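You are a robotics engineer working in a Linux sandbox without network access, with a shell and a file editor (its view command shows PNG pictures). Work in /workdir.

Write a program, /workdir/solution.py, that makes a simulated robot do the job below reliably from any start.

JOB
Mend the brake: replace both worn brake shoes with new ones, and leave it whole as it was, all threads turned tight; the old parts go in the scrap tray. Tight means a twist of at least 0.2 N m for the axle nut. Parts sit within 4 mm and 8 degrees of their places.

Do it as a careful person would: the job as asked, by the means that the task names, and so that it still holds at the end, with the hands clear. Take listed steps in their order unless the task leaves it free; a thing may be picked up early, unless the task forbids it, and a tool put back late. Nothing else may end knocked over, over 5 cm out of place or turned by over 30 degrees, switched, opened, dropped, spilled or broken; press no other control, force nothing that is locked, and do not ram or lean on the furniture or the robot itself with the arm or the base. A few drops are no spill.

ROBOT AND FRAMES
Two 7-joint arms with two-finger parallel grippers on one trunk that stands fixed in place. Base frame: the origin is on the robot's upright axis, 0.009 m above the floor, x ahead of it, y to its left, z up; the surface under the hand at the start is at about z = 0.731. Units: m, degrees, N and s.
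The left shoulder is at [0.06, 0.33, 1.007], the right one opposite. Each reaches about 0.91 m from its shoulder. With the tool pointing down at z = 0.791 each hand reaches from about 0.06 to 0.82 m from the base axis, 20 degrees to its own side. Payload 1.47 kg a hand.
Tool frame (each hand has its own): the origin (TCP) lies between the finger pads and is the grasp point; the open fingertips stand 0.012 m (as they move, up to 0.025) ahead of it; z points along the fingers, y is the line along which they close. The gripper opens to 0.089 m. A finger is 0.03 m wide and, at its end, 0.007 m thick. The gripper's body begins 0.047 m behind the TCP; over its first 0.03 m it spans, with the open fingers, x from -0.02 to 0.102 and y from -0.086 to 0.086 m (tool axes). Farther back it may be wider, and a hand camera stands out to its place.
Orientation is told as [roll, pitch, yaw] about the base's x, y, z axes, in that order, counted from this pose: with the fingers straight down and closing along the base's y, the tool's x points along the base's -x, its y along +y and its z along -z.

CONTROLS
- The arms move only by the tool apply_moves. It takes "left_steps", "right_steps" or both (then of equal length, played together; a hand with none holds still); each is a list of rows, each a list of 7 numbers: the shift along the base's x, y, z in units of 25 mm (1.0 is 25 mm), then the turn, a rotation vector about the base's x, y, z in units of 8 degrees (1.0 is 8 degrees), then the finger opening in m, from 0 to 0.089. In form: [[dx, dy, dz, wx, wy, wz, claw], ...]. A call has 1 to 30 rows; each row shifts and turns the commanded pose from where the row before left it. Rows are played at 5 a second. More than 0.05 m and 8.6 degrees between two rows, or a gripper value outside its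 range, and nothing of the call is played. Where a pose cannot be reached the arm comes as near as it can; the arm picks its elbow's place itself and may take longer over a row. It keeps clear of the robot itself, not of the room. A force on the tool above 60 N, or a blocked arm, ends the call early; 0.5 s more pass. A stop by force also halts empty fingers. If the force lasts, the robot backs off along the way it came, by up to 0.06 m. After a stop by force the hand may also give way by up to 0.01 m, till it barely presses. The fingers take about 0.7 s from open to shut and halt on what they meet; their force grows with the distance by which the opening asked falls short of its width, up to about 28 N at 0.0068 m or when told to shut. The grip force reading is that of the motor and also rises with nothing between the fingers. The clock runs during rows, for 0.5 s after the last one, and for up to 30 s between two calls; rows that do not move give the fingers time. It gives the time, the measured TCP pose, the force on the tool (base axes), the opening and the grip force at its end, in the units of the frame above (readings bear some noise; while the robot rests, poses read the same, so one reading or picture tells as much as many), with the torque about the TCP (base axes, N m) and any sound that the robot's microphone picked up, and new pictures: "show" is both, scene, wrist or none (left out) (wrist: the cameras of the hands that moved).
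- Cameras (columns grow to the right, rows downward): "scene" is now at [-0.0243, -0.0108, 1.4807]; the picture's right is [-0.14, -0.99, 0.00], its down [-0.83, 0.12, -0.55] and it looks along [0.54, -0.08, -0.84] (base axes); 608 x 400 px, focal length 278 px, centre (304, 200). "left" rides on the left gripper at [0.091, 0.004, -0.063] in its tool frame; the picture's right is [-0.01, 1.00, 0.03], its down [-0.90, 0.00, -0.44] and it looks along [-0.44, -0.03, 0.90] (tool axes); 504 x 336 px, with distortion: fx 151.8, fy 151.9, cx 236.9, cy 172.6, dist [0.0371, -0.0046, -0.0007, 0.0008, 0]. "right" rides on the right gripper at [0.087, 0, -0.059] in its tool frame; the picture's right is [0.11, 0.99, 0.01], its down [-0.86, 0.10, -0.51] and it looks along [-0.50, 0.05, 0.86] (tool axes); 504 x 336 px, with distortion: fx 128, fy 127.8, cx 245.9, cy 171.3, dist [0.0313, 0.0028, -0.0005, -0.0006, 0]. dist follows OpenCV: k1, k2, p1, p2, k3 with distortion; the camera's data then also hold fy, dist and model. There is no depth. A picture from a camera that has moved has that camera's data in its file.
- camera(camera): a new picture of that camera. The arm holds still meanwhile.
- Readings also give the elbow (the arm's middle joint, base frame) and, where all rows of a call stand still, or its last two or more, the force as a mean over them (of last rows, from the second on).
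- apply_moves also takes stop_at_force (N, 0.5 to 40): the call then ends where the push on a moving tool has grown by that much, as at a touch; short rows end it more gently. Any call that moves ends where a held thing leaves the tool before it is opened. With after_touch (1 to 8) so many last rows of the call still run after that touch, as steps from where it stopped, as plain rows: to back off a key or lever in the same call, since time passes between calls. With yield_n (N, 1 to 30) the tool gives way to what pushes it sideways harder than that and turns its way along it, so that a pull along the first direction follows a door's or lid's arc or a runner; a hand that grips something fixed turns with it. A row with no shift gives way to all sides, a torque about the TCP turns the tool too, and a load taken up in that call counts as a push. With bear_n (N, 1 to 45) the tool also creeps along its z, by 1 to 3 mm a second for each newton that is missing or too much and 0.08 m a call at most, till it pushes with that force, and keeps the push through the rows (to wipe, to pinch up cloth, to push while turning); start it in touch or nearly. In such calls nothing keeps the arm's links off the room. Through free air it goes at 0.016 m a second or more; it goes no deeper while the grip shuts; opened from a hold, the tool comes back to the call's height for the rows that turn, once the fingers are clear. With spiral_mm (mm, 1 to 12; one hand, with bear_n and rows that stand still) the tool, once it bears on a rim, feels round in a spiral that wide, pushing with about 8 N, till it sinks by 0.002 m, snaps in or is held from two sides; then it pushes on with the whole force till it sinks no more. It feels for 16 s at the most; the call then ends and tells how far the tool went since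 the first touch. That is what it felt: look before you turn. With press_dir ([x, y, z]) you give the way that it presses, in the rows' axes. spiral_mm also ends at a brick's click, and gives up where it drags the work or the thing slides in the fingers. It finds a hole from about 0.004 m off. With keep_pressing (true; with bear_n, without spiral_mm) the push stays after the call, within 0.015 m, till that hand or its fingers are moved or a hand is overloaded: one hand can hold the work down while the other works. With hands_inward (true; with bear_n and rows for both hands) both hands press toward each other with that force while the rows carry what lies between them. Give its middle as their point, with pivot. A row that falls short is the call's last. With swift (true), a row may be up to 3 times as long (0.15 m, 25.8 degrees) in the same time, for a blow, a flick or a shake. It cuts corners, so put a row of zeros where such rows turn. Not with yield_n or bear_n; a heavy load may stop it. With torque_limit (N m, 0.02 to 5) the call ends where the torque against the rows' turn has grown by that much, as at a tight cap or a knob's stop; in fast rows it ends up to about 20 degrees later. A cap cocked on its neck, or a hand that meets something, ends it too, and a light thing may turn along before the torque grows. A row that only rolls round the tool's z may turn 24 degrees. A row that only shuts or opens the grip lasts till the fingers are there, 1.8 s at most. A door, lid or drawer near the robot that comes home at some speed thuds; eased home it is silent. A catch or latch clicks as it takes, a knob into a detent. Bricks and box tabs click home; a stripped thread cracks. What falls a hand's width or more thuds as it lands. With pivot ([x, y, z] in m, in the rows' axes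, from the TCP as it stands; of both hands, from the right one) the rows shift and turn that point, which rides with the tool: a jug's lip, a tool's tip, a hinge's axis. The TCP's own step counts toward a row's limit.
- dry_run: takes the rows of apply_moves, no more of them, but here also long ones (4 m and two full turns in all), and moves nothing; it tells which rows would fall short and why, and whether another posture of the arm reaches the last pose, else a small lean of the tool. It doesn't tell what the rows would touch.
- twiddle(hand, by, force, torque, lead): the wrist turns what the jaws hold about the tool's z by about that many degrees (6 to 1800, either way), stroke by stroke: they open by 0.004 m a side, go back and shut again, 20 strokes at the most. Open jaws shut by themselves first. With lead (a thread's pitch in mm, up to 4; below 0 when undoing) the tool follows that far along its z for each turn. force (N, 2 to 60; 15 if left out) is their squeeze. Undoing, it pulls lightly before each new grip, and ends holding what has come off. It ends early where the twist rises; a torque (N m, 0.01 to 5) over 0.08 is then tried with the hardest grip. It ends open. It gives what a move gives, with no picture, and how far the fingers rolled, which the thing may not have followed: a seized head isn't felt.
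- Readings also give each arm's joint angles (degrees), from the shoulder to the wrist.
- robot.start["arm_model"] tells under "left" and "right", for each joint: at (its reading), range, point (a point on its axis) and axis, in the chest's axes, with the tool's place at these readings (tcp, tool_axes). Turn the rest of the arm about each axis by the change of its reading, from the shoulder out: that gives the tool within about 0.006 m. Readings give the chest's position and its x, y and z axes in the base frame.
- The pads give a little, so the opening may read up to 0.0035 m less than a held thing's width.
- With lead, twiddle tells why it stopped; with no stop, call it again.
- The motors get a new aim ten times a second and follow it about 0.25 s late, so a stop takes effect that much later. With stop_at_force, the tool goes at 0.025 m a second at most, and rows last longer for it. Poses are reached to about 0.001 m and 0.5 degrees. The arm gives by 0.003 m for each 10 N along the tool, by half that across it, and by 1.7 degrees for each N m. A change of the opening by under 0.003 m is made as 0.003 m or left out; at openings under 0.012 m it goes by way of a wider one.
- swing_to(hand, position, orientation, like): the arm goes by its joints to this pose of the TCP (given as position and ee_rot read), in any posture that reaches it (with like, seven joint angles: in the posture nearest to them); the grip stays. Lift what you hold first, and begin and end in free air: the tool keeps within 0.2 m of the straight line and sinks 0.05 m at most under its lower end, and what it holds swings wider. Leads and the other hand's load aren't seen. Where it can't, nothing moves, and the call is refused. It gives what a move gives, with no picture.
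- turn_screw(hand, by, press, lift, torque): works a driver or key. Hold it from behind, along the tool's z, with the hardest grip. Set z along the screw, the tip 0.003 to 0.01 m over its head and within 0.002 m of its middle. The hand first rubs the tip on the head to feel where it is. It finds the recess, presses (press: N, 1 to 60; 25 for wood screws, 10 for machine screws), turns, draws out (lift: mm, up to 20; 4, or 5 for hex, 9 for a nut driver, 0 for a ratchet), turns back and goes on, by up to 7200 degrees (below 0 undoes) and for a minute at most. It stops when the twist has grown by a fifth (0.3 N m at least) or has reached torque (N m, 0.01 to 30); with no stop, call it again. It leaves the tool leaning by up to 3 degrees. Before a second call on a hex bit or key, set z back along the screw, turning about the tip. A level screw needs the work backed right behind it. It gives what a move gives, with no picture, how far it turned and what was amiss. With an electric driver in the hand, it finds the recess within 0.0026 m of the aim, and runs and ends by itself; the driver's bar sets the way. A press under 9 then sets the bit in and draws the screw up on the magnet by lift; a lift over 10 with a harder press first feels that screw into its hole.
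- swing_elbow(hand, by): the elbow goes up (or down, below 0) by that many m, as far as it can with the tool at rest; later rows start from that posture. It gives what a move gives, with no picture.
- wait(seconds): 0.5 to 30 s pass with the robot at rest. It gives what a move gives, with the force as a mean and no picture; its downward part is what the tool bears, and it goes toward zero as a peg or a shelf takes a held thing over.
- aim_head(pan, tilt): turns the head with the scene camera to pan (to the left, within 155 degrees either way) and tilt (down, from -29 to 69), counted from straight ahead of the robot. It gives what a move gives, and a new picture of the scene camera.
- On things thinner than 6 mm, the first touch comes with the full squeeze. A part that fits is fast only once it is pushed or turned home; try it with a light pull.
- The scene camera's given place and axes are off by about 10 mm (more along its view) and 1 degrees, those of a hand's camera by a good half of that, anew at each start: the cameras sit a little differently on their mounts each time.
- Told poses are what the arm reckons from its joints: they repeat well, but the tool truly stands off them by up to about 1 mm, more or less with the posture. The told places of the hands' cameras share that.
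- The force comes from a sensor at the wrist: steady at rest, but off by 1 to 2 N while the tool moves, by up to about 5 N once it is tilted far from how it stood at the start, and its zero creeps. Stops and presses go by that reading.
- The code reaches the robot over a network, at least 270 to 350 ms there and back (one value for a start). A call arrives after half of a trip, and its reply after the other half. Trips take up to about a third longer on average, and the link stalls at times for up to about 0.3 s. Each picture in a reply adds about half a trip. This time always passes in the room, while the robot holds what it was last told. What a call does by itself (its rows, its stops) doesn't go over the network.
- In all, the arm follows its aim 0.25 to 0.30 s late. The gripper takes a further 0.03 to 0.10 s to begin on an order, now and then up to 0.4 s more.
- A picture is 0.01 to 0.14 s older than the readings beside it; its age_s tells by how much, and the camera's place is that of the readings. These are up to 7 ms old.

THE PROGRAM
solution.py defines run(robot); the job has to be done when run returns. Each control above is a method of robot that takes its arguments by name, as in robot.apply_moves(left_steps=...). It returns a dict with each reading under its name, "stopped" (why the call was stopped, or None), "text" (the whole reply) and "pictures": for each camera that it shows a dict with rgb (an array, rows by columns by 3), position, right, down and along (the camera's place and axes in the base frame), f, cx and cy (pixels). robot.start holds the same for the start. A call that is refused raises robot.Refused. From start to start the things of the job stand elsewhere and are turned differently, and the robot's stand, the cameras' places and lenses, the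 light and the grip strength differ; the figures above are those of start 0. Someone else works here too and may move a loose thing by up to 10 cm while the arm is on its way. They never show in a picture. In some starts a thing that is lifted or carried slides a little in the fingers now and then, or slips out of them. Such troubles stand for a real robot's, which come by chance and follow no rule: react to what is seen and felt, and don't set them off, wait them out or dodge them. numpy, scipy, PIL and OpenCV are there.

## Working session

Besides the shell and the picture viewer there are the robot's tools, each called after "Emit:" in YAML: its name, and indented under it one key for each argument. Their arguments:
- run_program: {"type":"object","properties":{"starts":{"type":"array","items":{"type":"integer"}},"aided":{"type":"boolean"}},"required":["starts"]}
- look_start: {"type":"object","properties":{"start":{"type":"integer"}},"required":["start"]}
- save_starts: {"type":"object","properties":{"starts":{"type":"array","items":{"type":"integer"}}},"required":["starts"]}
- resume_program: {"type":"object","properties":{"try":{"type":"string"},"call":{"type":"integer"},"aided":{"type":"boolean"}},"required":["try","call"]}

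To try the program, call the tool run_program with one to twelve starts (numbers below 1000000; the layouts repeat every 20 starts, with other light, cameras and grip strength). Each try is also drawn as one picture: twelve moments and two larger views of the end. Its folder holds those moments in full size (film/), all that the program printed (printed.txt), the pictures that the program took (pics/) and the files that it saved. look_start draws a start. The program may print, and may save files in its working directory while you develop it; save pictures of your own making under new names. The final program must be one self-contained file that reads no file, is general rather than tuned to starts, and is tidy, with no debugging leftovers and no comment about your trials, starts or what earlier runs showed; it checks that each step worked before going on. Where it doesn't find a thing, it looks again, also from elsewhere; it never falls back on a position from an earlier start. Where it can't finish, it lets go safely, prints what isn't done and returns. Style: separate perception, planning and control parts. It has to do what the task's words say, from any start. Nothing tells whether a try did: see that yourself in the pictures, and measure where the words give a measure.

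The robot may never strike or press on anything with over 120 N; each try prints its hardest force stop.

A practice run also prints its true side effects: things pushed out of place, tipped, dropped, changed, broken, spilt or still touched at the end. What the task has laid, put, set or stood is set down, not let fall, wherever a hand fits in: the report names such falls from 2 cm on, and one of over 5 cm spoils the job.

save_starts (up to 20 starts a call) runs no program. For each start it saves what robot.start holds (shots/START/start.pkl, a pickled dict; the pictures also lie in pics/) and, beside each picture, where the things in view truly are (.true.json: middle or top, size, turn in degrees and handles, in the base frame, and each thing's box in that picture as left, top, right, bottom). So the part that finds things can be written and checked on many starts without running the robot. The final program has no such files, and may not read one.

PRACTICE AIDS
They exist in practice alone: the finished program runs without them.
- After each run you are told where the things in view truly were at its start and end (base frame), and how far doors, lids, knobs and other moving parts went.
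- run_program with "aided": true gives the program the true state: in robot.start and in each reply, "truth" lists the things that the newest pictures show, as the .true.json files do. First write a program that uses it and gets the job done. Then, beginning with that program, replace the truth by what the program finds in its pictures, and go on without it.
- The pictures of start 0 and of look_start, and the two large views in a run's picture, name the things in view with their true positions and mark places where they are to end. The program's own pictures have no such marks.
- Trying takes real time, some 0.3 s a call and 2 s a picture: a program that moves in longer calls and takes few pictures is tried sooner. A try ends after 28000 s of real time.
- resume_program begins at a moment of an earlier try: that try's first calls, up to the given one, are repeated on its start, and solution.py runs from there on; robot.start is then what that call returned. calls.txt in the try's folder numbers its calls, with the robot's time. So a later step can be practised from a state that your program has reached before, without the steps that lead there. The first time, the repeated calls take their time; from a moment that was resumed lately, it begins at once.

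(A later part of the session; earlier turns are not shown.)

View /workdir/runs/016_start12/film.png

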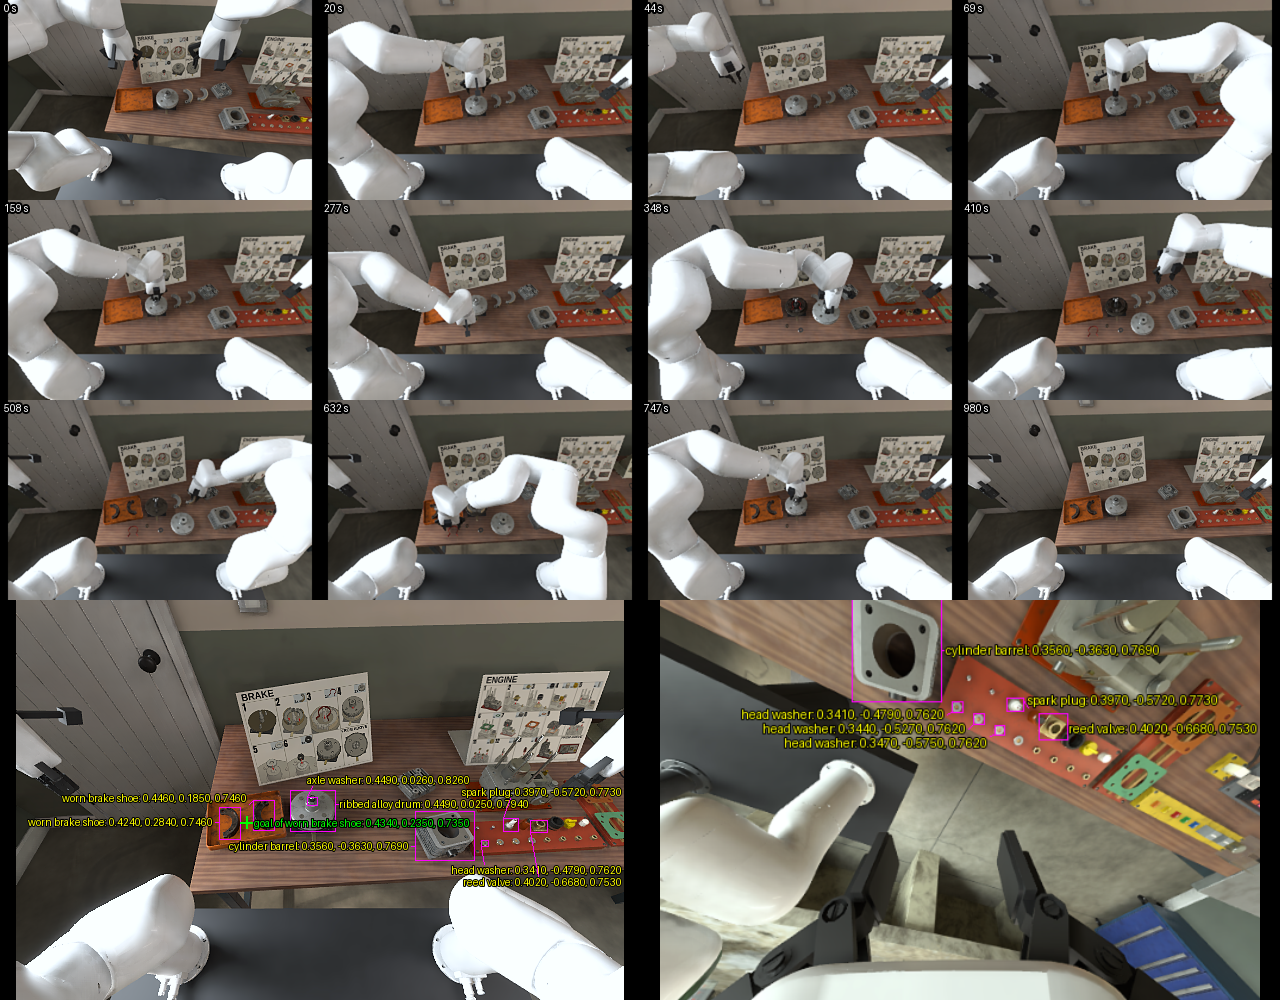

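Emit:
run_program:
  starts: [0,1,2,3,4,5,6,7,8,18]
  aided: true

```text
start 0: the program ran to its end; ended at 1016 s after 337 calls; force stops 0; side effects: none; picture: runs/017_start0/film.png
truly, at the start (base frame, m): new brake shoe middle [0.349, -0.26, 0.743], turned -124.0 degrees; new brake shoe middle [0.379, -0.156, 0.743], turned -112.0 degrees; ribbed alloy drum middle [0.483, 0.0, 0.797], turned -92.0 degrees; axle washer middle [0.483, 0.0, 0.83], turned -92.0 degrees; axle nut middle [0.483, 0.0, 0.84], turned 61.0 degrees; scrap top [0.485, 0.204, 0.735], turned -104.0 degrees; scrap tray middle [0.485, 0.204, 0.744], turned -104.0 degrees; cylinder barrel middle [0.336, -0.381, 0.77], turned -101.0 degrees; cylinder head middle [0.513, -0.348, 0.753], turned -82.0 degrees
truly, at the end (base frame, m): ribbed alloy drum middle [0.484, 0.001, 0.797], turned -91.0 degrees; axle washer middle [0.484, 0.0, 0.83], turned -92.0 degrees; axle nut middle [0.483, 0.0, 0.838], turned 101.0 degrees; worn brake shoe middle [0.497, 0.252, 0.746], turned -101.0 degrees; worn brake shoe middle [0.472, 0.153, 0.746], turned 73.0 degrees; scrap top [0.485, 0.204, 0.735], turned -104.0 degrees; head washer middle [0.333, -0.493, 0.762], turned -92.0 degrees; head washer middle [0.332, -0.541, 0.762], turned -92.0 degrees; cylinder barrel middle [0.336, -0.381, 0.77], turned -101.0 degrees; head washer middle [0.33, -0.589, 0.762], turned -92.0 degrees; spark plug middle [0.38, -0.59, 0.773], turned -92.0 degrees; reed valve middle [0.378, -0.686, 0.753], turned -92.0 degrees; cylinder head middle [0.513, -0.348, 0.753], turned -82.0 degrees
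The brake has its new shoes and is closed tight; the worn shoes lie in the scrap tray.

start 1: the program ran to its end; ended at 455 s after 162 calls; force stops 0; side effects: bk worn1 was dropped, not set down; picture: runs/017_start1/film.png
truly, at the start (base frame, m): new brake shoe middle [0.562, -0.285, 0.756], turned -84.0 degrees; new brake shoe middle [0.393, -0.12, 0.756], turned -82.0 degrees; ribbed alloy drum middle [0.508, -0.027, 0.81], turned -95.0 degrees; axle washer middle [0.508, -0.027, 0.844], turned -95.0 degrees; axle nut middle [0.508, -0.027, 0.854], turned 36.0 degrees; scrap top [0.519, 0.182, 0.748], turned -109.0 degrees; scrap tray middle [0.519, 0.182, 0.759], turned -109.0 degrees; cylinder barrel middle [0.379, -0.347, 0.784], turned -92.0 degrees
truly, at the end (base frame, m): new brake shoe middle [0.562, -0.285, 0.756], turned -84.0 degrees; new brake shoe middle [0.393, -0.12, 0.756], turned -82.0 degrees; horseshoe return spring middle [0.374, 0.258, 0.749], turned -95.0 degrees; ribbed alloy drum middle [0.334, 0.04, 0.775], turned -94.0 degrees; axle washer middle [0.483, -0.184, 0.747], turned -95.0 degrees; axle nut middle [0.547, -0.151, 0.75], turned 37.0 degrees; worn brake shoe middle [0.533, 0.229, 0.76], turned -109.0 degrees; worn brake shoe middle [0.499, 0.11, 0.76], turned 75.0 degrees; scrap top [0.519, 0.182, 0.748], turned -109.0 degrees; head washer middle [0.326, -0.509, 0.776], turned -95.0 degrees; head washer middle [0.321, -0.557, 0.776], turned -95.0 degrees; head washer middle [0.317, -0.604, 0.776], turned -95.0 degrees; spark plug middle [0.367, -0.609, 0.787], turned -95.0 degrees; cylinder barrel middle [0.379, -0.347, 0.784], turned -92.0 degrees; cylinder head middle [0.504, -0.462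, 0.766], turned -115.0 degrees; reed valve middle [0.358, -0.705, 0.766], turned -95.0 degrees
[159 449s] SETBACK the worn left shoe slipped out of the fingers
Stopped: the worn left shoe slipped out of the fingers. Not done: scrap the left shoe; fit the right shoe; fit the left shoe; fit the spring; fit the drum; fit the washer; fit and tighten the nut.

start 2: the program ran to its end; ended at 343 s after 77 calls; force stops 0; side effects: none; picture: runs/017_start2/film.png
truly, at the start (base frame, m): new brake shoe middle [0.482, -0.306, 0.752], turned -54.0 degrees; new brake shoe middle [0.454, -0.206, 0.752], turned -88.0 degrees; ribbed alloy drum middle [0.433, -0.068, 0.805], turned -90.0 degrees; axle washer middle [0.433, -0.068, 0.838], turned -90.0 degrees; axle nut middle [0.433, -0.068, 0.848], turned -51.0 degrees; scrap top [0.424, 0.139, 0.744], turned -98.0 degrees; scrap tray middle [0.424, 0.139, 0.754], turned -98.0 degrees; cylinder barrel middle [0.285, -0.468, 0.78], turned -78.0 degrees; brake leaflet middle [0.69, -0.141, 0.864], turned -100.0 degrees; cylinder head middle [0.54, -0.471, 0.762], turned -67.0 degrees; dowel pin middle [0.347, -0.565, 0.764], turned -90.0 degrees; head washer middle [0.297, -0.565, 0.772], turned -90.0 degrees
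truly, at the end (base frame, m): new brake shoe middle [0.482, -0.306, 0.752], turned -54.0 degrees; new brake shoe middle [0.454, -0.206, 0.752], turned -88.0 degrees; ribbed alloy drum middle [0.433, -0.068, 0.805], turned -90.0 degrees; axle washer middle [0.371, 0.01, 0.743], turned -52.0 degrees; axle nut middle [0.323, -0.128, 0.745], turned -52.0 degrees; scrap top [0.424, 0.139, 0.744], turned -98.0 degrees; cylinder barrel middle [0.285, -0.468, 0.78], turned -78.0 degrees; head washer middle [0.297, -0.565, 0.772], turned -90.0 degrees; head washer middle [0.297, -0.613, 0.772], turned -90.0 degrees; head washer middle [0.297, -0.661, 0.772], turned -90.0 degrees; spark plug middle [0.347, -0.661, 0.783], turned -90.0 degrees; cylinder head middle [0.54, -0.471, 0.762], turned -67.0 degrees; reed valve middle [0.347, -0.757, 0.762], turned -90.0 degrees
[76 340s] SETBACK the washer slipped out of the fingers
Stopped: the washer slipped out of the fingers. Not done: take off the washer; take off the drum; take off the spring; scrap the right shoe; scrap the left shoe; fit the right shoe; fit the left shoe; fit the spring; fit the drum; fit the washer; fit and tighten the nut.

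start 3: the program ran to its end; ended at 305 s after 79 calls; force stops 0; side effects: none; picture: runs/017_start3/film.png
truly, at the start (base frame, m): new brake shoe middle [0.406, -0.155, 0.759], turned -119.0 degrees; new brake shoe middle [0.471, -0.047, 0.759], turned -71.0 degrees; ribbed alloy drum middle [0.546, 0.099, 0.812], turned -89.0 degrees; axle washer middle [0.546, 0.099, 0.845], turned -89.0 degrees; axle nut middle [0.546, 0.099, 0.854], turned 44.0 degrees; scrap top [0.52, 0.311, 0.751], turned -100.0 degrees; cylinder barrel middle [0.446, -0.278, 0.788], turned -64.0 degrees; scrap tray middle [0.52, 0.311, 0.761], turned -100.0 degrees; cylinder head middle [0.613, -0.223, 0.769], turned -74.0 degrees; head washer middle [0.414, -0.4, 0.779], turned -89.0 degrees; head washer middle [0.415, -0.448, 0.779], turned -89.0 degrees
truly, at the end (base frame, m): new brake shoe middle [0.406, -0.155, 0.759], turned -119.0 degrees; new brake shoe middle [0.471, -0.047, 0.759], turned -71.0 degrees; ribbed alloy drum middle [0.546, 0.099, 0.812], turned -89.0 degrees; axle washer middle [0.546, 0.098, 0.845], turned -89.0 degrees; axle nut middle [0.418, 0.047, 0.752], turned -137.0 degrees; scrap top [0.52, 0.311, 0.751], turned -100.0 degrees; head washer middle [0.415, -0.496, 0.779], turned -89.0 degrees; head washer middle [0.415, -0.448, 0.779], turned -89.0 degrees; head washer middle [0.414, -0.4, 0.779], turned -89.0 degrees; spark plug middle [0.465, -0.495, 0.79], turned -89.0 degrees; dowel pin middle [0.465, -0.447, 0.771], turned -89.0 degrees; dowel pin middle [0.464, -0.399, 0.771], turned -89.0 degrees; reed valve middle [0.466, -0.591, 0.769], turned -89.0 degrees; cylinder barrel middle [0.446, -0.278, 0.788],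 turned -64.0 degrees; scrap tray middle [0.52, 0.311, 0.761], turned -100.0 degrees
[76 300s] SETBACK the fingers did not close on the washer
Stopped: the fingers did not close on the washer. Not done: take off the washer; take off the drum; take off the spring; scrap the right shoe; scrap the left shoe; fit the right shoe; fit the left shoe; fit the spring; fit the drum; fit the washer; fit and tighten the nut.

start 4: the program ran to its end; ended at 336 s after 104 calls; force stops 0; side effects: bk drum is still touched; picture: runs/017_start4/film.png
truly, at the start (base frame, m): new brake shoe middle [0.457, -0.208, 0.752], turned 76.0 degrees; new brake shoe middle [0.603, -0.104, 0.752], turned -65.0 degrees; ribbed alloy drum middle [0.576, 0.042, 0.807], turned -94.0 degrees; axle washer middle [0.576, 0.042, 0.84], turned -94.0 degrees; axle nut middle [0.576, 0.042, 0.852], turned -80.0 degrees; scrap top [0.587, 0.241, 0.745], turned -91.0 degrees; cylinder barrel middle [0.454, -0.335, 0.783], turned -94.0 degrees; head washer middle [0.406, -0.444, 0.772], turned -94.0 degrees; dowel pin middle [0.456, -0.448, 0.765], turned -94.0 degrees; scrap tray middle [0.587, 0.241, 0.756], turned -91.0 degrees; cylinder head middle [0.652, -0.319, 0.763], turned -135.0 degrees; head washer middle [0.403, -0.492, 0.772], turned -94.0 degrees; dowel pin middle [0.452, -0.496, 0.765], turned -94.0 degrees; head washer middle [0.399, -0.54, 0.772], turned -94.0 degrees; spark plug middle [0.449, -0.544, 0.783], turned -94.0 degrees
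truly, at the end (base frame, m): new brake shoe middle [0.457, -0.208, 0.752], turned 76.0 degrees; new brake shoe middle [0.603, -0.104, 0.752], turned -65.0 degrees; horseshoe return spring middle [0.57, 0.043, 0.789], turned -94.0 degrees; ribbed alloy drum middle [0.418, -0.057, 0.772], turned -94.0 degrees; axle washer middle [0.433, 0.152, 0.743], turned -94.0 degrees; axle nut middle [0.428, 0.083, 0.746], turned -79.0 degrees; worn brake shoe middle [0.573, 0.011, 0.786], turned -94.0 degrees; worn brake shoe middle [0.577, 0.074, 0.786], turned 86.0 degrees; scrap top [0.587, 0.241, 0.745], turned -91.0 degrees; cylinder barrel middle [0.454, -0.335, 0.783], turned -94.0 degrees; head washer middle [0.403, -0.492, 0.772], turned -94.0 degrees; head washer middle [0.399, -0.54, 0.772], turned -94.0 degrees; head washer middle [0.406, -0.444, 0.772], turned -94.0 degrees; scrap tray middle [0.587, 0.241, 0.756], turned -91.0 degrees; cylinder head middle [0.652, -0.319, 0.763], turned -135.0 degrees; spark plug middle [0.449, -0.544, 0.783], turned -94.0 degrees
[104 336s] SETBACK something is in the way of the drum
Stopped: something is in the way of the drum. Not done: take off the drum; take off the spring; scrap the right shoe; scrap the left shoe; fit the right shoe; fit the left shoe; fit the spring; fit the drum; fit the washer; fit and tighten the nut.

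start 5: the program ran to its end; ended at 313 s after 68 calls; force stops 0; side effects: none; picture: runs/017_start5/film.png
truly, at the start (base frame, m): new brake shoe middle [0.481, -0.27, 0.745], turned 139.0 degrees; new brake shoe middle [0.462, -0.156, 0.745], turned -95.0 degrees; ribbed alloy drum middle [0.48, -0.046, 0.796], turned -99.0 degrees; axle washer middle [0.48, -0.046, 0.827], turned -99.0 degrees; axle nut middle [0.48, -0.046, 0.836], turned -124.0 degrees; scrap top [0.498, 0.154, 0.737], turned -107.0 degrees; cylinder barrel middle [0.358, -0.43, 0.772], turned -64.0 degrees; scrap tray middle [0.498, 0.154, 0.747], turned -107.0 degrees; cylinder head middle [0.502, -0.444, 0.756], turned -85.0 degrees; dowel pin middle [0.321, -0.524, 0.758], turned -99.0 degrees; head washer middle [0.271, -0.517, 0.765], turned -99.0 degrees
truly, at the end (base frame, m): new brake shoe middle [0.481, -0.27, 0.745], turned 139.0 degrees; new brake shoe middle [0.462, -0.156, 0.745], turned -95.0 degrees; ribbed alloy drum middle [0.48, -0.046, 0.796], turned -99.0 degrees; axle washer middle [0.48, -0.046, 0.827], turned -99.0 degrees; axle nut middle [0.363, -0.089, 0.739], turned 55.0 degrees; scrap top [0.498, 0.154, 0.737], turned -107.0 degrees; head washer middle [0.271, -0.517, 0.765], turned -99.0 degrees; cylinder barrel middle [0.358, -0.43, 0.772], turned -64.0 degrees; head washer middle [0.264, -0.564, 0.765], turned -99.0 degrees; spark plug middle [0.306, -0.619, 0.776], turned -99.0 degrees; head washer middle [0.257, -0.612, 0.765], turned -99.0 degrees; cylinder head middle [0.502, -0.444, 0.756], turned -85.0 degrees; reed valve middle [0.292, -0.714, 0.756], turned -99.0 degrees
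[66 308s] SETBACK the washer is not where it was
Stopped: the washer is not where it was. Not done: take off the washer; take off the drum; take off the spring; scrap the right shoe; scrap the left shoe; fit the right shoe; fit the left shoe; fit the spring; fit the drum; fit the washer; fit and tighten the nut.

start 6: the program ran to its end; ended at 304 s after 87 calls; force stops 0; side effects: none; picture: runs/017_start6/film.png
truly, at the start (base frame, m): new brake shoe middle [0.547, -0.081, 0.761], turned 25.0 degrees; new brake shoe middle [0.429, 0.016, 0.761], turned -70.0 degrees; ribbed alloy drum middle [0.498, 0.147, 0.814], turned -79.0 degrees; axle washer middle [0.498, 0.147, 0.846], turned -79.0 degrees; axle nut middle [0.498, 0.147, 0.856], turned 37.0 degrees; scrap top [0.468, 0.346, 0.753], turned -94.0 degrees; scrap tray middle [0.468, 0.346, 0.763], turned -94.0 degrees; cylinder barrel middle [0.472, -0.208, 0.788], turned -62.0 degrees; head washer middle [0.462, -0.367, 0.781], turned -79.0 degrees
truly, at the end (base frame, m): 
[84 298s] SETBACK the washer slipped out of the fingers
Stopped: the washer slipped out of the fingers. Not done: take off the washer; take off the drum; take off the spring; scrap the right shoe; scrap the left shoe; fit the right shoe; fit the left shoe; fit the spring; fit the drum; fit the washer; fit and tighten the nut.

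start 7: the program ran to its end; ended at 884 s after 313 calls; force stops 0; side effects: none; picture: runs/017_start7/film.png
truly, at the start (base frame, m): new brake shoe middle [0.592, -0.2, 0.743], turned -106.0 degrees; new brake shoe middle [0.467, -0.095, 0.743], turned -89.0 degrees; ribbed alloy drum middle [0.564, 0.056, 0.796], turned -103.0 degrees; axle washer middle [0.564, 0.056, 0.829], turned -103.0 degrees; axle nut middle [0.564, 0.056, 0.84], turned 119.0 degrees; scrap top [0.586, 0.255, 0.735], turned -91.0 degrees; cylinder barrel middle [0.372, -0.247, 0.769], turned -56.0 degrees; scrap tray middle [0.586, 0.255, 0.746], turned -91.0 degrees; head washer middle [0.323, -0.4, 0.763], turned -103.0 degrees; dowel pin middle [0.372, -0.41, 0.755], turned -103.0 degrees
truly, at the end (base frame, m): ribbed alloy drum middle [0.564, 0.056, 0.796], turned -103.0 degrees; axle washer middle [0.564, 0.056, 0.829], turned -103.0 degrees; axle nut middle [0.564, 0.056, 0.837], turned 20.0 degrees; worn brake shoe middle [0.584, 0.298, 0.747], turned -89.0 degrees; worn brake shoe middle [0.585, 0.195, 0.747], turned 93.0 degrees; scrap top [0.586, 0.255, 0.735], turned -91.0 degrees; head washer middle [0.302, -0.493, 0.763], turned -103.0 degrees; spark plug middle [0.351, -0.504, 0.774], turned -103.0 degrees; head washer middle [0.312, -0.446, 0.763], turned -103.0 degrees; head washer middle [0.323, -0.4, 0.763], turned -103.0 degrees; dowel pin middle [0.372, -0.41, 0.755], turned -103.0 degrees; reed valve middle [0.33, -0.598, 0.753], turned -103.0 degrees; cylinder barrel middle [0.372, -0.247, 0.769], turned -56.0 degrees; cylinder head middle [0.536, -0.383, 0.753], turned -97.0 degrees
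The brake has its new shoes and is closed tight; the worn shoes lie in the scrap tray.

start 8: the program ran to its end; ended at 1039 s after 362 calls; force stops 0; side effects: none; picture: runs/017_start8/film.png
truly, at the start (base frame, m): new brake shoe middle [0.641, -0.199, 0.756], turned -83.0 degrees; new brake shoe middle [0.659, -0.059, 0.756], turned -93.0 degrees; ribbed alloy drum middle [0.655, 0.073, 0.81], turned -75.0 degrees; axle washer middle [0.655, 0.073, 0.844], turned -75.0 degrees; axle nut middle [0.655, 0.073, 0.855], turned -110.0 degrees; scrap top [0.612, 0.273, 0.748], turned -63.0 degrees
truly, at the end (base frame, m): ribbed alloy drum middle [0.655, 0.074, 0.81], turned -75.0 degrees; axle washer middle [0.655, 0.073, 0.844], turned -75.0 degrees; axle nut middle [0.655, 0.073, 0.852], turned -163.0 degrees; worn brake shoe middle [0.593, 0.305, 0.76], turned -62.0 degrees; worn brake shoe middle [0.625, 0.22, 0.76], turned 119.0 degrees; scrap top [0.612, 0.273, 0.748], turned -63.0 degrees
The brake has its new shoes and is closed tight; the worn shoes lie in the scrap tray.

start 18: the program ran to its end; ended at 608 s after 213 calls; force stops 0; side effects: none; picture: runs/017_start18/film.png
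truly, at the start (base frame, m): new brake shoe middle [0.683, -0.215, 0.743], turned 95.0 degrees; new brake shoe middle [0.623, -0.106, 0.743], turned -80.0 degrees; ribbed alloy drum middle [0.667, 0.01, 0.798], turned -81.0 degrees; axle washer middle [0.667, 0.01, 0.832], turned -81.0 degrees; axle nut middle [0.667, 0.01, 0.842], turned 108.0 degrees; scrap top [0.638, 0.222, 0.736], turned -84.0 degrees; scrap tray middle [0.638, 0.222, 0.746], turned -84.0 degrees
truly, at the end (base frame, m): new brake shoe middle [0.671, -0.021, 0.777], turned -81.0 degrees; new brake shoe middle [0.624, -0.104, 0.743], turned -82.0 degrees; horseshoe return spring middle [0.475, 0.2, 0.736], turned -80.0 degrees; ribbed alloy drum middle [0.491, 0.041, 0.763], turned -80.0 degrees; axle washer middle [0.512, -0.16, 0.734], turned -81.0 degrees; axle nut middle [0.501, -0.09, 0.737], turned 109.0 degrees; worn brake shoe middle [0.63, 0.271, 0.747], turned -83.0 degrees; worn brake shoe middle [0.643, 0.169, 0.747], turned 99.0 degrees; scrap top [0.638, 0.222, 0.736], turned -84.0 degrees
[209 599s] SETBACK the new left shoe slipped out of the fingers
Stopped: the new left shoe slipped out of the fingers. Not done: fit the left shoe; fit the spring; fit the drum; fit the washer; fit and tighten the nut.
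```

```bash
cd /workdir; for s in 1 2 3 4 5 6 18; do echo "== $s"; tail -7 runs/017_start$s/trace.txt | cut -c1-190; tail -8 runs/017_start$s/calls.txt | tr '\n' ';'; echo; done
```

```text
== 1
[144 423s]    apply_moves l STOP stopped in row 7 (left h [519.4 206.2 795.4] [0.1, 0.3, 0.7] 0.0064 
[147 426s] confirm worn right shoe True ag 0.40 moved [-1.1 -0.  -0. ] [0. 0. 4.] err [ 1.8 -2.2  0.2] yaw -106/-109.0 tilt 0
[147 426s] scrapping == worn left shoe left cost 0.3  [506.5 159.4 793.7]
[151 433s] confirm worn left shoe True ag 0.39 moved [0.3 0.3 0. ] [-0.   0.  -0.4] err [ 1.5 -1.   0.4] yaw -96/85.0 tilt 180
[153 437s] confirm worn left shoe True ag 0.42 moved [ 0.5 -0.2 -0. ] [-0.   0.  -0.6] err [ 2.  -1.2  0.4] yaw -96/85.0 tilt 180
[159 449s]    swing_to l STOP stopped (left hand): the [503.3 118.9 913. ] [0.2, 2.3, 0.3] 0.0 
[159 449s] SETBACK the worn left shoe slipped out of the fingers
155 441.9 s apply_moves;156 443.4 s apply_moves;157 445.5 s apply_moves;158 447.2 s apply_moves;159 449.2 s swing_to;160 450.3 s apply_moves;161 452.6 s swing_to;162 454.6 s swing_to;
== 2
[64 320s] confirm axle nut True ag 0.51 moved [ 0.2 -0.6 -0. ] [-0.  -0.   0.3] err [-0.2  0.1  0.7] yaw -51/-52.0 tilt 0
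[64 320s] parking == drum left cost 0.3  [ 311.8 -287.2  803.9]
[64 320s] parking == washer left cost 0.2  [283.  -37.1 766.8]
[68 326s] confirm washer True ag 0.34 moved [-0.4 -0.5 -0. ] [0.  0.  0.1] err [-0.5 -0.3  0.7] yaw -90/-90.0 tilt 0
[70 329s] confirm washer True ag 0.34 moved [ 0.2  0.2 -0. ] [0. 0. 0.] err [-0.3 -0.1  0.7] yaw -90/-90.0 tilt 0
[76 340s]    swing_to l STOP stopped (left hand): the [282.4 -36.3 910.6] [-0.3, -0.1, -0.1] 0.0 
[76 340s] SETBACK the washer slipped out of the fingers
70 328.9 s camera;71 330.1 s apply_moves;72 333.0 s apply_moves;73 334.4 s apply_moves;74 336.5 s apply_moves;75 337.7 s apply_moves;76 339.7 s swing_to;77 342.6 s swing_to;
== 3
[67 285s] confirm axle nut True ag 0.62 moved [ 0.7 -0.4 -0. ] [-0. -0. -2.] err [-1.   0.2  0.8] yaw -78/-137.0 tilt 0
[67 285s] parking == drum right cost 1.3  [597.1 -71.2 810.9]
[67 285s] parking == washer left cost 0.2  [395.6 137.4 773.9]
[71 292s] confirm washer True ag 0.39 moved [ 0.  -0.7 -0. ] [-0. -0. -0.] err [-0.1 -1.2  0.3] yaw -90/-89.0 tilt 0
[73 294s] confirm washer True ag 0.36 moved [ 0.2 -0.4 -0. ] [ 0. -0.  0.] err [ 0.1 -1.6  0.3] yaw -90/-89.0 tilt 0
[76 300s] SETBACK the fingers did not close on the washer
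[77 302s]    apply_moves l STOP stopped in row 2 (left h [545.3  98.1 917.1] [0.0, 0.5, -0.1] 0.0 
72 294.0 s apply_moves;73 294.3 s camera;74 295.5 s apply_moves;75 298.3 s apply_moves;76 299.9 s apply_moves;77 301.5 s apply_moves;78 303.1 s swing_to;79 304.7 s swing_to;
== 4
[88 301s] confirm washer True ag 0.51 moved [ 1.  -0.3  0. ] [ 0.   0.  -0.1] err [1.1 0.4 0. ] yaw -94/-94.0 tilt 0
[88 301s] parking == drum left cost 0.6  [418.8 -56.7 804.7]
[93 309s] confirm drum True ag 0.57 moved [ 0.6 -0.2 -0.3] [ 0.  -0.   0.5] err [ 0.5  0.6 -0.3] yaw -93/-94.0 tilt 0
[95 312s] confirm drum True ag 0.55 moved [-0.3 -0.1 -0.3] [ 0.  -0.  -0.5] err [ 0.3  0.5 -0.6] yaw -94/-94.0 tilt 0
[101 325s] follow drum True ag 0.48 moved [ 1.2 -0.4  0.5] [ 0.1 -0.7 -0.1] err [0.4 0.7 0.5] yaw -94/-94.0 tilt 0
[104 336s]    apply_moves l STOP stopped in row 6 (left h [418.  -56.4 810.7] [0.2, -0.3, -7.3] 0.0432 
[104 336s] SETBACK something is in the way of the drum
97 316.6 s apply_moves;98 318.2 s apply_moves;99 322.7 s apply_moves;100 324.9 s swing_to;101 325.3 s camera;102 327.4 s apply_moves;103 333.5 s apply_moves;104 335.5 s apply_moves;
== 5
[56 288s] follow axle nut True ag 0.31 moved [-0.8 -0.  -0.5] [-0.5  0.7  0. ] err [0.3 0.2 1. ] yaw -65/55.0 tilt 1
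[59 298s]    apply_moves l STOP stopped in row 8 (left h [364.  -89.5 762.8] [0.4, 0.1, 0.6] 0.0176 
[62 302s] confirm axle nut True ag 0.48 moved [ 1.2 -1.1 -0. ] [-0.  -0.  -0.4] err [ 1.1 -0.6 -0.1] yaw -65/55.0 tilt 0
[62 302s] parking == drum left cost 0.3  [ 319.3 -243.8  795.9]
[62 302s] parking == washer left cost 0.2  [336.8   6.4 760.3]
[66 308s] confirm washer False ag 0.27 moved [0. 0. 0.] [0. 0. 0.] err [0.7 0.4 0.9] yaw -99/-99.0 tilt 0
[66 308s] SETBACK the washer is not where it was
61 301.6 s apply_moves;62 301.9 s camera;63 303.9 s apply_moves;64 305.6 s apply_moves;65 308.2 s swing_to;66 308.5 s camera;67 310.7 s swing_to;68 312.6 s swing_to;
== 6
[68 270s] confirm axle nut True ag 0.66 moved [ 0.5 -0.3 -0. ] [ 0.   0.  -0.2] err [-0.1  0.2 -0.4] yaw -25/36.0 tilt 0
[68 270s] parking == drum right cost 1.9  [322.7 164.2 812.4]
[68 270s] parking == washer right cost 0.3  [435.1 -99.2 775.7]
[76 284s] confirm washer True ag 0.47 moved [-0.2 -0.6 -0. ] [ 0.  0. -0.] err [ 0.9 -0.1  0.2] yaw -79/-79.0 tilt 0
[78 287s] confirm washer True ag 0.46 moved [-0.1 -0.2  0. ] [ 0.  -0.   0.1] err [ 0.8 -0.3  0.2] yaw -79/-79.0 tilt 0
[84 298s]    swing_to r STOP stopped (right hand): th [496.   79.5 924. ] [0.1, -1.5, 0.5] 0.0 
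[84 298s] SETBACK the washer slipped out of the fingers
80 291.3 s apply_moves;81 292.8 s apply_moves;82 294.9 s apply_moves;83 296.1 s apply_moves;84 297.7 s swing_to;85 299.3 s swing_to;86 301.8 s swing_to;87 303.5 s swing_to;
== 18
[196 576s]    apply_moves r STOP stopped in row 25 (right [684.1 -63.8 796.6] [-0.1, -2.6, 1.2] 0.0 
[199 579s] confirm new right shoe True ag 0.53 moved [ 0.7  0.  -0.1] [ 0.1  0.  -0.1] err [ 2.3 -1.9  0.5] yaw -81/-81.0 tilt 0
[199 579s] fitting == new left shoe right cost 1.3 STOPOVER [ 565.6 -126.3  773.2]
[203 585s] confirm new left shoe True ag 0.45 moved [ 0.5 -0.3  0. ] [0.  0.  0.3] err [ 0.2 -1.   0.1] yaw 100/-80.0 tilt 180
[205 591s] confirm new left shoe True ag 0.56 moved [-0.3 -0.1  0.1] [0.  0.  0.1] err [-0.1 -1.1  0.2] yaw 100/-80.0 tilt 180
[209 599s]    apply_moves r STOP stopped in row 5 (right  [ 626.7 -132.2  793. ] [0.4, 0.4, 0.5] 0.0 
[209 599s] SETBACK the new left shoe slipped out of the fingers
206 592.9 s apply_moves;207 595.9 s apply_moves;208 597.3 s apply_moves;209 599.2 s apply_moves;210 600.9 s apply_moves;211 603.3 s swing_to;212 605.0 s swing_to;213 607.4 s swing_to;
```

```bash
cd /workdir; grep -h "follow" runs/017_start*/trace.txt | cut -c1-150
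```

```text
[58 285s] follow axle nut True ag 0.38 moved [-0.8 -0.2 -1.1] [-0.7  0.8  0.4] err [-0.3  0.7  0.2] yaw -58/-119.0 tilt 1
[77 317s] follow washer True ag 0.58 moved [-0.5  0.5  0.2] [ 0.3 -0.1  0. ] err [-0.9  0.1  0.1] yaw -92/-92.0 tilt 0
[97 360s] follow drum True ag 0.38 moved [ 0.  -0.3  0.2] [-0.7 -0.3 -0.7] err [-0.   0.6  0.3] yaw -92/-91.0 tilt 0
[116 395s] follow return spring True ag 0.55 moved [ 0.3  0.6 -0.9] [0.5 0.1 0.8] err [-0.8  0.1 -0.4] yaw -91/-91.0 tilt 7
[139 441s] follow worn right shoe True ag 0.42 moved [-3.4  1.1  0.1] [ 4.1  1.4 -1. ] err [-0.2 -0.2  1.7] yaw -108/-103.0 tilt 3
[158 476s] follow worn left shoe True ag 0.52 moved [-2.1  1.2  0. ] [-0.4  0.1 -1.5] err [ 0.3  0.3 -0. ] yaw -108/72.0 tilt 178
[180 519s] follow new right shoe True ag 0.46 moved [-0.3 -0.4  0.5] [ 0.  -0.9 -0.4] err [ 0.4 -1.7 -1.3] yaw -153/-154.0 tilt 0
[203 565s] follow new right shoe True ag 0.66 moved [-0.5 -0.4  1. ] [1.1 0.8 0.5] err [ 1.  -0.5 -0.1] yaw -74/-75.0 tilt 0
[230 623s] follow new left shoe True ag 0.60 moved [-0.5  1.   0.9] [-0.8  0.4 -0.4] err [ 0.1  0.2 -0.1] yaw -109/71.0 tilt 179
[261 687s] follow return spring True ag 0.51 moved [ 1.2 -0.1  1.2] [ 0.2  0.7 -0.1] err [-1.   0.1 -0.2] yaw -92/-92.0 tilt 1
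[280 720s] follow drum True ag 0.35 moved [ 0.3 -0.7  1.5] [-0.2  0.5 -1.2] err [-0.6  0.7  0.6] yaw -93/-92.0 tilt 0
[302 769s] follow washer True ag 0.55 moved [-0.9  0.7  0.1] [0.5 0.  0. ] err [-0.5  1.1 -0.3] yaw -92/-92.0 tilt 0
[321 803s] follow axle nut True ag 0.39 moved [0.8 0.1 0.4] [-0.1  0.4  0.1] err [ 2.3  0.8 -2.2] yaw -91/-151.0 tilt 0
[59 255s] follow axle nut True ag 0.60 moved [-0.3  0.3  0.1] [ 0.5  0.5 -0.2] err [-0.2  0.2  0.5] yaw -84/37.0 tilt 0
[78 288s] follow washer True ag 0.51 moved [-0.   0.1 -0.3] [-0.4 -0.5  0. ] err [ 1.  -1.6  1.6] yaw -95/-95.0 tilt 0
[100 333s] follow drum True ag 0.45 moved [ 0.6 -0.2  0.1] [-0.3 -0.3  0.4] err [-0.1  0.2  0.5] yaw -95/-93.0 tilt 0
[121 372s] follow return spring True ag 0.53 moved [ 0.3 -0.6 -0.7] [ 0.4 -0.7 -0.1] err [ 0.8 -0.   0.1] yaw -95/-95.0 tilt 6
[141 414s] follow worn right shoe True ag 0.43 moved [-0.3  0.6  0.4] [3.4 1.7 0.1] err [ 1.4 -1.2  1.4] yaw -110/-109.0 tilt 1
[63 307s] follow axle nut True ag 0.50 moved [ 0.4  1.  -0.6] [-0.9 -0.2 -0.4] err [0.9 1.4 1.5] yaw -72/108.0 tilt 1
[82 342s] follow washer True ag 0.46 moved [ 1.2  0.7 -1.1] [ 0.5 -0.5 -0. ] err [0.4 1.1 0.8] yaw -81/-81.0 tilt 0
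[101 380s] follow drum True ag 0.47 moved [-0.3 -0.3 -1. ] [ 0.2 -0.8 -0.3] err [-1.  -0.4  0.1] yaw -81/-80.0 tilt 0
[122 421s] follow return spring True ag 0.60 moved [ 0.1 -0.1 -2.1] [ 0.7 -1.3  2.1] err [0.6 0.1 0.2] yaw -79/-78.0 tilt 6
[142 460s] follow worn right shoe True ag 0.50 moved [-0.2 -0.3 -0.1] [2.6 2.2 3.5] err [ 2.4 -0.3 -0.3] yaw -77/-80.0 tilt 1
[161 495s] follow worn left shoe True ag 0.52 moved [-1.  -0.   0.1] [-0.8 -1.2 -2. ] err [0.4 1.2 0.6] yaw -83/98.0 tilt 180
[186 550s] follow new right shoe True ag 0.62 moved [ 0.5 -1.   0.2] [0.6 0.9 0.3] err [ 1.9 -1.1 -0.2] yaw -63/-64.0 tilt 0
[58 307s] follow axle nut True ag 0.31 moved [-0.1  0.2 -0.4] [-0.6  0.8  0.1] err [ 0.3 -0.3  0.5] yaw -51/-51.0 tilt 0
[61 271s] follow axle nut True ag 0.48 moved [-1.1 -0.3 -1.6] [-0.8  0.5  0.9] err [-0.5 -0.6  0.8] yaw -75/-136.0 tilt 0
[62 251s] follow axle nut True ag 0.63 moved [ 0.7 -0.3 -0.2] [0.3 0.2 0.3] err [ 0.9 -0.2  0.1] yaw -79/-79.0 tilt 0
[82 286s] follow washer True ag 0.54 moved [ 0.   0.2 -0.3] [-0.2 -0.7 -0. ] err [ 0.2 -0.  -0.1] yaw -94/-94.0 tilt 0
[101 325s] follow drum True ag 0.48 moved [ 1.2 -0.4  0.5] [ 0.1 -0.7 -0.1] err [0.4 0.7 0.5] yaw -94/-94.0 tilt 0
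[56 288s] follow axle nut True ag 0.31 moved [-0.8 -0.  -0.5] [-0.5  0.7  0. ] err [0.3 0.2 1. ] yaw -65/55.0 tilt 1
[62 256s] follow axle nut True ag 0.60 moved [0.  0.1 0.1] [ 0.2  0.4 -0. ] err [ 0.4  0.3 -0.1] yaw -25/36.0 tilt 0
[58 230s] follow axle nut True ag 0.61 moved [-0.2  0.7  0.6] [ 0.4  0.  -0.2] err [-0.1  0.3 -0. ] yaw -120/-60.0 tilt 0
[78 266s] follow washer True ag 0.57 moved [ 0.6 -0.4 -0.3] [ 0.2 -0.3 -0. ] err [-0.5  0.2  0.1] yaw -102/-102.0 tilt 0
[97 306s] follow drum True ag 0.51 moved [-0.   0.1  0.6] [-0.   0.2 -0.3] err [-0.5  0.2  0.2] yaw -103/-103.0 tilt 0
[117 345s] follow return spring True ag 0.56 moved [-0.4  0.2 -0.2] [-0.1 -0.6  0.1] err [ 1.1 -0.6 -0.2] yaw -103/-102.0 tilt 7
[137 384s] follow worn right shoe True ag 0.54 moved [-0.3 -0.5 -0.1] [2.2 0.9 4. ] err [ 1.6 -1.1 -0.1] yaw -83/-86.0 tilt 1
[156 419s] follow worn left shoe True ag 0.54 moved [-1.3  0.2 -0. ] [-2.  -0.1 -1.9] err [1.6 1.  0.8] yaw -90/92.0 tilt 179
[179 470s] follow new right shoe True ag 0.68 moved [-0.  -0.7  0.4] [ 0.6  0.5 -0. ] err [ 1.5 -0.5 -0.4] yaw -86/-86.0 tilt 0
[210 538s] follow new left shoe True ag 0.67 moved [0.7 0.8 0.1] [-0.3  0.3 -0.3] err [ 1.5 -0.1 -0.8] yaw -120/61.0 tilt 180
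[239 597s] follow return spring True ag 0.54 moved [-0.5  0.3  0.2] [ 0.3  0.8 -0.4] err [-0.1 -0.6 -0.4] yaw -103/-102.0 tilt 1
[258 630s] follow drum True ag 0.50 moved [-0.3 -0.1 -0.3] [-0.4  0.3  0.4] err [ 0.1 -0.6 -0.3] yaw -102/-103.0 tilt 0
[280 679s] follow washer True ag 0.64 moved [-0.4  0.2 -0.1] [-0.3 -1.  -0. ] err [ 0.5 -0.1 -0. ] yaw -103/-103.0 tilt 0
[299 714s] follow axle nut True ag 0.59 moved [-0.2  0.3  0.3] [-0.1  0.1  0.2] err [-1.1  0.2 -0.9] yaw -102/-42.0 tilt 0
[64 274s] follow axle nut True ag 0.57 moved [-0.7 -0.2 -0. ] [-0.9  0.2  0. ] err [ 0.1 -0.1 -0.1] yaw -51/69.0 tilt 0
[83 308s] follow washer True ag 0.39 moved [ 0.2 -0.2 -0.3] [-0.8 -0.4 -0. ] err [0.3 0.8 0.1] yaw -76/-75.0 tilt 0
[102 347s] follow drum True ag 0.54 moved [-0.  -0.3  0.6] [-0.2  0.   0. ] err [-0.   0.7 -0.1] yaw -75/-75.0 tilt 0
[123 388s] follow return spring True ag 0.60 moved [ 0.4 -0.4 -0.6] [ 0.1 -0.3 -0.2] err [0.4 0.1 0.1] yaw -76/-75.0 tilt 7
[143 427s] follow worn right shoe True ag 0.52 moved [-0.3 -0.5  0. ] [0.1 0.2 3.2] err [ 1.8  0.4 -0.4] yaw -57/-60.0 tilt 1
[162 461s] follow worn left shoe True ag 0.48 moved [-0.9 -2.1  0.2] [1.6 0.6 0. ] err [0.  0.8 0.3] yaw -61/120.0 tilt 178
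[185 510s] follow new right shoe True ag 0.47 moved [ 1.5 -0.   0.5] [-0.2  0.3 -0.1] err [ 1.3  1.1 -0.9] yaw 7/7.0 tilt 0
[205 552s] follow new right shoe True ag 0.69 moved [ 0.  -0.9  1.3] [0.4 0.9 0.4] err [ 0.6  0.4 -0.7] yaw -58/-59.0 tilt 0
[231 606s] follow new left shoe True ag 0.52 moved [-0.6  0.9  1. ] [ 0.7 -0.4 -1.1] err [-0.1  1.4 -0.3] yaw -6/176.0 tilt 180
[255 659s] follow new left shoe True ag 0.55 moved [-0.9  1.3  1.2] [-0.4  0.5  0.1] err [ 1.4  0.7 -0.6] yaw -92/89.0 tilt 180
[284 720s] follow return spring True ag 0.52 moved [-0.3  0.3  0.2] [ 0.7  0.5 -0.3] err [ 0.8  0.6 -0.2] yaw -76/-75.0 tilt 1
[305 755s] follow drum True ag 0.43 moved [-0.1  0.  -0.1] [-0.1  0.1  0.3] err [ 0.5 -0.2  0.6] yaw -75/-75.0 tilt 0
[326 804s] follow washer True ag 0.61 moved [-0.8  0.3 -0.1] [-0.3 -0.5 -0. ] err [-0.1 -0.1  0.1] yaw -76/-75.0 tilt 0
[345 838s] follow axle nut True ag 0.59 moved [-0.4  0.5  0.3] [-0.2 -0.   0. ] err [-1.1  0.8 -0.3] yaw -75/45.0 tilt 0
```

```bash
cd /workdir; cat dev/base.py | head -60; cat > solution.py <<'E'
import numpy as np,pickle
def run(robot):
    def go(dz,w,n=1,**k):
        r=robot.apply_moves(left_steps=[[0,0,dz/25/n,0,0,0,w]]*n,**k); print(dz,w,r['left_position'],r['left_force'],r['left_gripper_width'],r['left_finger_force'],(r['stopped'] or '')[:60]); return r
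    go(0,0.045)
    for i in range(7):
        go(0,0.0,2); go(0,0.038,2); r=go(-0.7,0.038,stop_at_force=3)
        if r['stopped']: break
    go(0,0.0,2); r=go(5,0.0,2,show='wrist'); print([t for t in r['truth'] if t['name']=='axle washer'])
    r=go(40,0.0,2,show='wrist'); print([t for t in r['truth'] if t['name']=='axle washer'])
E
```

```text
import pickle
import numpy as np
import cv2
from scipy.spatial.transform import Rotation as Rot

R0 = np.diag([-1.0, 1.0, -1.0])
def ori(roll=0, pitch=0, yaw=0):
    return Rot.from_euler('xyz', [roll, pitch, yaw], degrees=True).as_matrix() @ R0

class Arm:
    def __init__(s, robot, side):
        s.robot, s.side = robot, side
        s.take(robot.start)
        s.claw = min(0.089, s.width)
        if s.r[side+'_finger_force'] > 3: s.claw = 0.0
    def take(s, r):
        s.r = r
        s.p = np.array(r[s.side+'_position']); s.R = ori(*r[s.side+'_ee_rot'])
        s.width = r[s.side+'_gripper_width']; s.F = np.array(r[s.side+'_force']); s.T = np.array(r[s.side+'_torque'])
        return r
    def say(s, tag=''):
        r = s.r; k = s.side
        print(tag, 't', r['time_s'], 'p', r[k+'_position'], 'rot', r[k+'_ee_rot'], 'F', r[k+'_force'], 'T', r[k+'_torque'], 'w', s.width, 'gf', r[k+'_finger_force'], 'q', r[k+'_joint angles'], 'stop', r['stopped'])
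        known = ('time_s','left_','right_','chest','head pan')
        for l in r['text'].split('\n'):
            if not l.startswith(known): print('     |', l[:400])
    def rows(s, rows, **kw):
        return s.take(s.robot.apply_moves(**{s.side+'_steps': [[float(v) for v in r] for r in rows]}, **kw))
    def go(s, p=None, R=None, claw=None, step=0.04, turn=8, still=0, **kw):
        p = s.p if p is None else np.array(p, float); R = s.R if R is None else R
        if claw is not None: s.claw = claw
        d = p - s.p; w = Rot.from_matrix(R @ s.R.T).as_rotvec(degrees=True)
        n = int(max(1, np.ceil(np.linalg.norm(d)/step), np.ceil(np.linalg.norm(w)/turn)))
        rows = [[*(d/n/0.025), *(w/n/8), s.claw]]*n + [[0]*6+[s.claw]]*still
        for i in range(0, len(rows), 30):
            r = s.rows(rows[i:i+30], **kw)
            if r['stopped']: break
        return r
    def grip(s, w):
        s.claw = w
        return s.rows([[0]*6+[w]]*2)
    def shot(s, name):
        r = s.robot.camera(camera=s.side)
        pickle.dump(r, open(name+'.pkl', 'wb'))
        return r
def truth(r, name):
    return [t for t in r['truth'] if t['name'] == name]
def fk(m, q):
    T = np.eye(4)
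    for i in range(7):
        ax = np.array(m['axis'][i]); pt = np.array(m['point'][i])
        R = Rot.from_rotvec(ax*np.radians(q[i]-m['at'][i])).as_matrix(); S = np.eye(4); S[:3,:3] = R; S[:3,3] = pt-R@pt; T = T@S
    return T[:3,:3]@m['tcp']+T[:3,3]+[0,0,1.007], T[:3,:3]@np.array(m['tool_axes']).T
def ik(m, side, p, R):
    from scipy.optimize import least_squares
    sg = 1 if side=='right' else -1
    az = np.degrees(np.arctan2(p[1]+sg*0.33, p[0]-0.06)); yaw = np.degrees(np.arctan2(-R[0,1], R[1,1]))
    q0 = np.array([sg*az, 20, 0, 110, 0, 50, (sg*(az-yaw)+360)%360-180])
    def f(q):
        P, Q = fk(m, q); return np.r_[(P-p)*1000, Rot.from_matrix(Q@R.T).as_rotvec(degrees=True), q[2]]
```

Emit:
resume_program:
  try: "runs/017_start3"
  call: 75
  aided: true

```text
start 3: the program ran to its end; ended at 335 s after 25 calls; force stops 0; side effects: bk washer is still touched; picture: runs/018_start3/film.png
truly, at the start (base frame, m): new brake shoe middle [0.406, -0.155, 0.759], turned -119.0 degrees; new brake shoe middle [0.471, -0.047, 0.759], turned -71.0 degrees; ribbed alloy drum middle [0.546, 0.099, 0.812], turned -89.0 degrees; axle washer middle [0.546, 0.099, 0.845], turned -89.0 degrees; axle nut middle [0.546, 0.099, 0.854], turned 44.0 degrees; scrap top [0.52, 0.311, 0.751], turned -100.0 degrees; cylinder barrel middle [0.446, -0.278, 0.788], turned -64.0 degrees; scrap tray middle [0.52, 0.311, 0.761], turned -100.0 degrees; cylinder head middle [0.613, -0.223, 0.769], turned -74.0 degrees; head washer middle [0.414, -0.4, 0.779], turned -89.0 degrees; head washer middle [0.415, -0.448, 0.779], turned -89.0 degrees
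truly, at the end (base frame, m): new brake shoe middle [0.406, -0.155, 0.759], turned -119.0 degrees; new brake shoe middle [0.471, -0.047, 0.759], turned -71.0 degrees; ribbed alloy drum middle [0.546, 0.099, 0.812], turned -89.0 degrees; axle washer middle [0.545, 0.099, 0.888], turned -89.0 degrees; axle nut middle [0.418, 0.047, 0.752], turned -137.0 degrees; scrap top [0.52, 0.311, 0.751], turned -100.0 degrees; scrap tray middle [0.52, 0.311, 0.761], turned -100.0 degrees; brake leaflet middle [0.857, 0.122, 0.89], turned -87.0 degrees; head washer middle [0.415, -0.496, 0.779], turned -89.0 degrees; head washer middle [0.415, -0.448, 0.779], turned -89.0 degrees; head washer middle [0.414, -0.4, 0.779], turned -89.0 degrees; spark plug middle [0.465, -0.495, 0.79], turned -89.0 degrees; cylinder head middle [0.613, -0.223, 0.769], turned -74.0 degrees; dowel pin middle [0.465, -0.447, 0.771], turned -89.0 degrees; dowel pin middle [0.464, -0.399, 0.771], turned -89.0 degrees; reed valve middle [0.466, -0.591, 0.769], turned -89.0 degrees
0 0.045 [0.5461, 0.0976, 0.8699] [-0.2, 0.9, 0.0] 0.0456 0.0 
0 0.0 [0.5473, 0.0964, 0.8753] [-1.7, 0.9, 7.7] 0.0112 27.8 
0 0.038 [0.5473, 0.0964, 0.8753] [-0.1, 0.6, -0.1] 0.0381 0.1 
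-0.7 0.038 [0.5466, 0.0972, 0.8693] [0.1, 0.7, 0.4] 0.0381 0.1 
0 0.0 [0.5466, 0.0971, 0.8692] [0.2, 0.9, 0.3] 0.0309 28.4 
0 0.038 [0.5466, 0.0971, 0.8692] [0.1, 0.9, 0.2] 0.0377 0.2 
-0.7 0.038 [0.5465, 0.097, 0.8678] [0.2, 0.8, 0.2] 0.0377 0.0 
0 0.0 [0.5465, 0.097, 0.8679] [0.0, 0.7, 0.3] 0.0309 27.3 
0 0.038 [0.5465, 0.097, 0.8679] [0.0, 0.8, 0.3] 0.0377 0.0 
-0.7 0.038 [0.5465, 0.097, 0.8679] [0.0, 0.8, 0.0] 0.0377 0.0 
0 0.0 [0.5465, 0.0969, 0.8674] [0.1, 0.6, 1.3] 0.0309 28.2 
0 0.038 [0.5465, 0.0969, 0.8674] [0.0, 0.6, 0.1] 0.0377 0.1 
-0.7 0.038 [0.5467, 0.097, 0.8667] [-0.2, 0.6, 0.2] 0.0377 0.0 
0 0.0 [0.5467, 0.0969, 0.8672] [-0.5, 1.4, 2.5] 0.0309 27.5 
0 0.038 [0.5463, 0.0971, 0.8669] [-0.1, 0.8, 0.1] 0.0377 0.1 
-0.7 0.038 [0.5466, 0.0972, 0.8666] [0.2, 0.0, 1.9] 0.0377 0.2 
0 0.0 [0.5458, 0.0983, 0.8671] [-0.1, 1.4, 3.7] 0.0309 27.6 
0 0.038 [0.5458, 0.0979, 0.8663] [-0.3, 0.8, 3.1] 0.0377 0.1 
-0.7 0.038 [0.5458, 0.0979, 0.8663] [-0.7, 1.0, 4.5] 0.0377 0.3 
0 0.0 [0.5461, 0.0981, 0.8672] [-1.6, 0.9, 5.9] 0.0309 27.9 
0 0.038 [0.546, 0.0982, 0.8671] [-0.1, 0.7, -0.3] 0.0377 0.0 
-0.7 0.038 [0.5461, 0.098, 0.8663] [-0.7, 1.2, 2.1] 0.0377 0.4 stopped in row 1 (left hand): the force on the tool changed 
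0 0.0 [0.5466, 0.0975, 0.8671] [-1.2, 1.4, 4.2] 0.0309 28.2 
5 0.0 [0.5462, 0.0975, 0.8702] [-0.1, 0.5, -0.7] 0.0309 28.0 
[{'name': 'axle washer', 'centre': [0.545, 0.099, 0.848], 'size': [0.031, 0.031, 0.005], 'yaw': -89.0, 'tilt': 0, 'foot_top_z': [0.845, 0.85]}]
40 0.0 [0.546, 0.0977, 0.9097] [-0.3, 0.5, -0.7] 0.0309 27.6 
[{'name': 'axle washer', 'centre': [0.545, 0.099, 0.887], 'size': [0.031, 0.031, 0.005], 'yaw': -89.0, 'tilt': 0, 'foot_top_z': [0.885, 0.89]}]
```

```bash
cd /workdir; cat > solution.py <<'E'
import numpy as np,pickle
def run(robot):
    side='left' if robot.start['left_finger_force']>5 and robot.start['left_position'][2]<1 else 'right'
    def go(d,w,n=1,**k):
        r=robot.apply_moves(**{side+'_steps':[[*(np.array(d)/25/n),0,0,0,w]]*n},show='wrist',**k); p=np.array(r[side+'_position'])
        t=min([t for t in r['truth'] if 'shoe' in t['name']],key=lambda t:np.linalg.norm(p-t['centre']))
        print(r['time_s'],p,r[side+'_force'],r[side+'_gripper_width'],r[side+'_finger_force'],((t['centre']-p)*1000).round(1),t['yaw'],t['tilt'],(r['stopped'] or '')); return r
    go([0,0,0],0)
    for i in range(6): go([0,0,5],0)
    for i in range(3): go([0,0,30],0)
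    for i in range(4): go([0,40*(-1)**i,0],0)
    for i in range(3): go([0,0,0],0,15)
E
```

```text
(no output)
```

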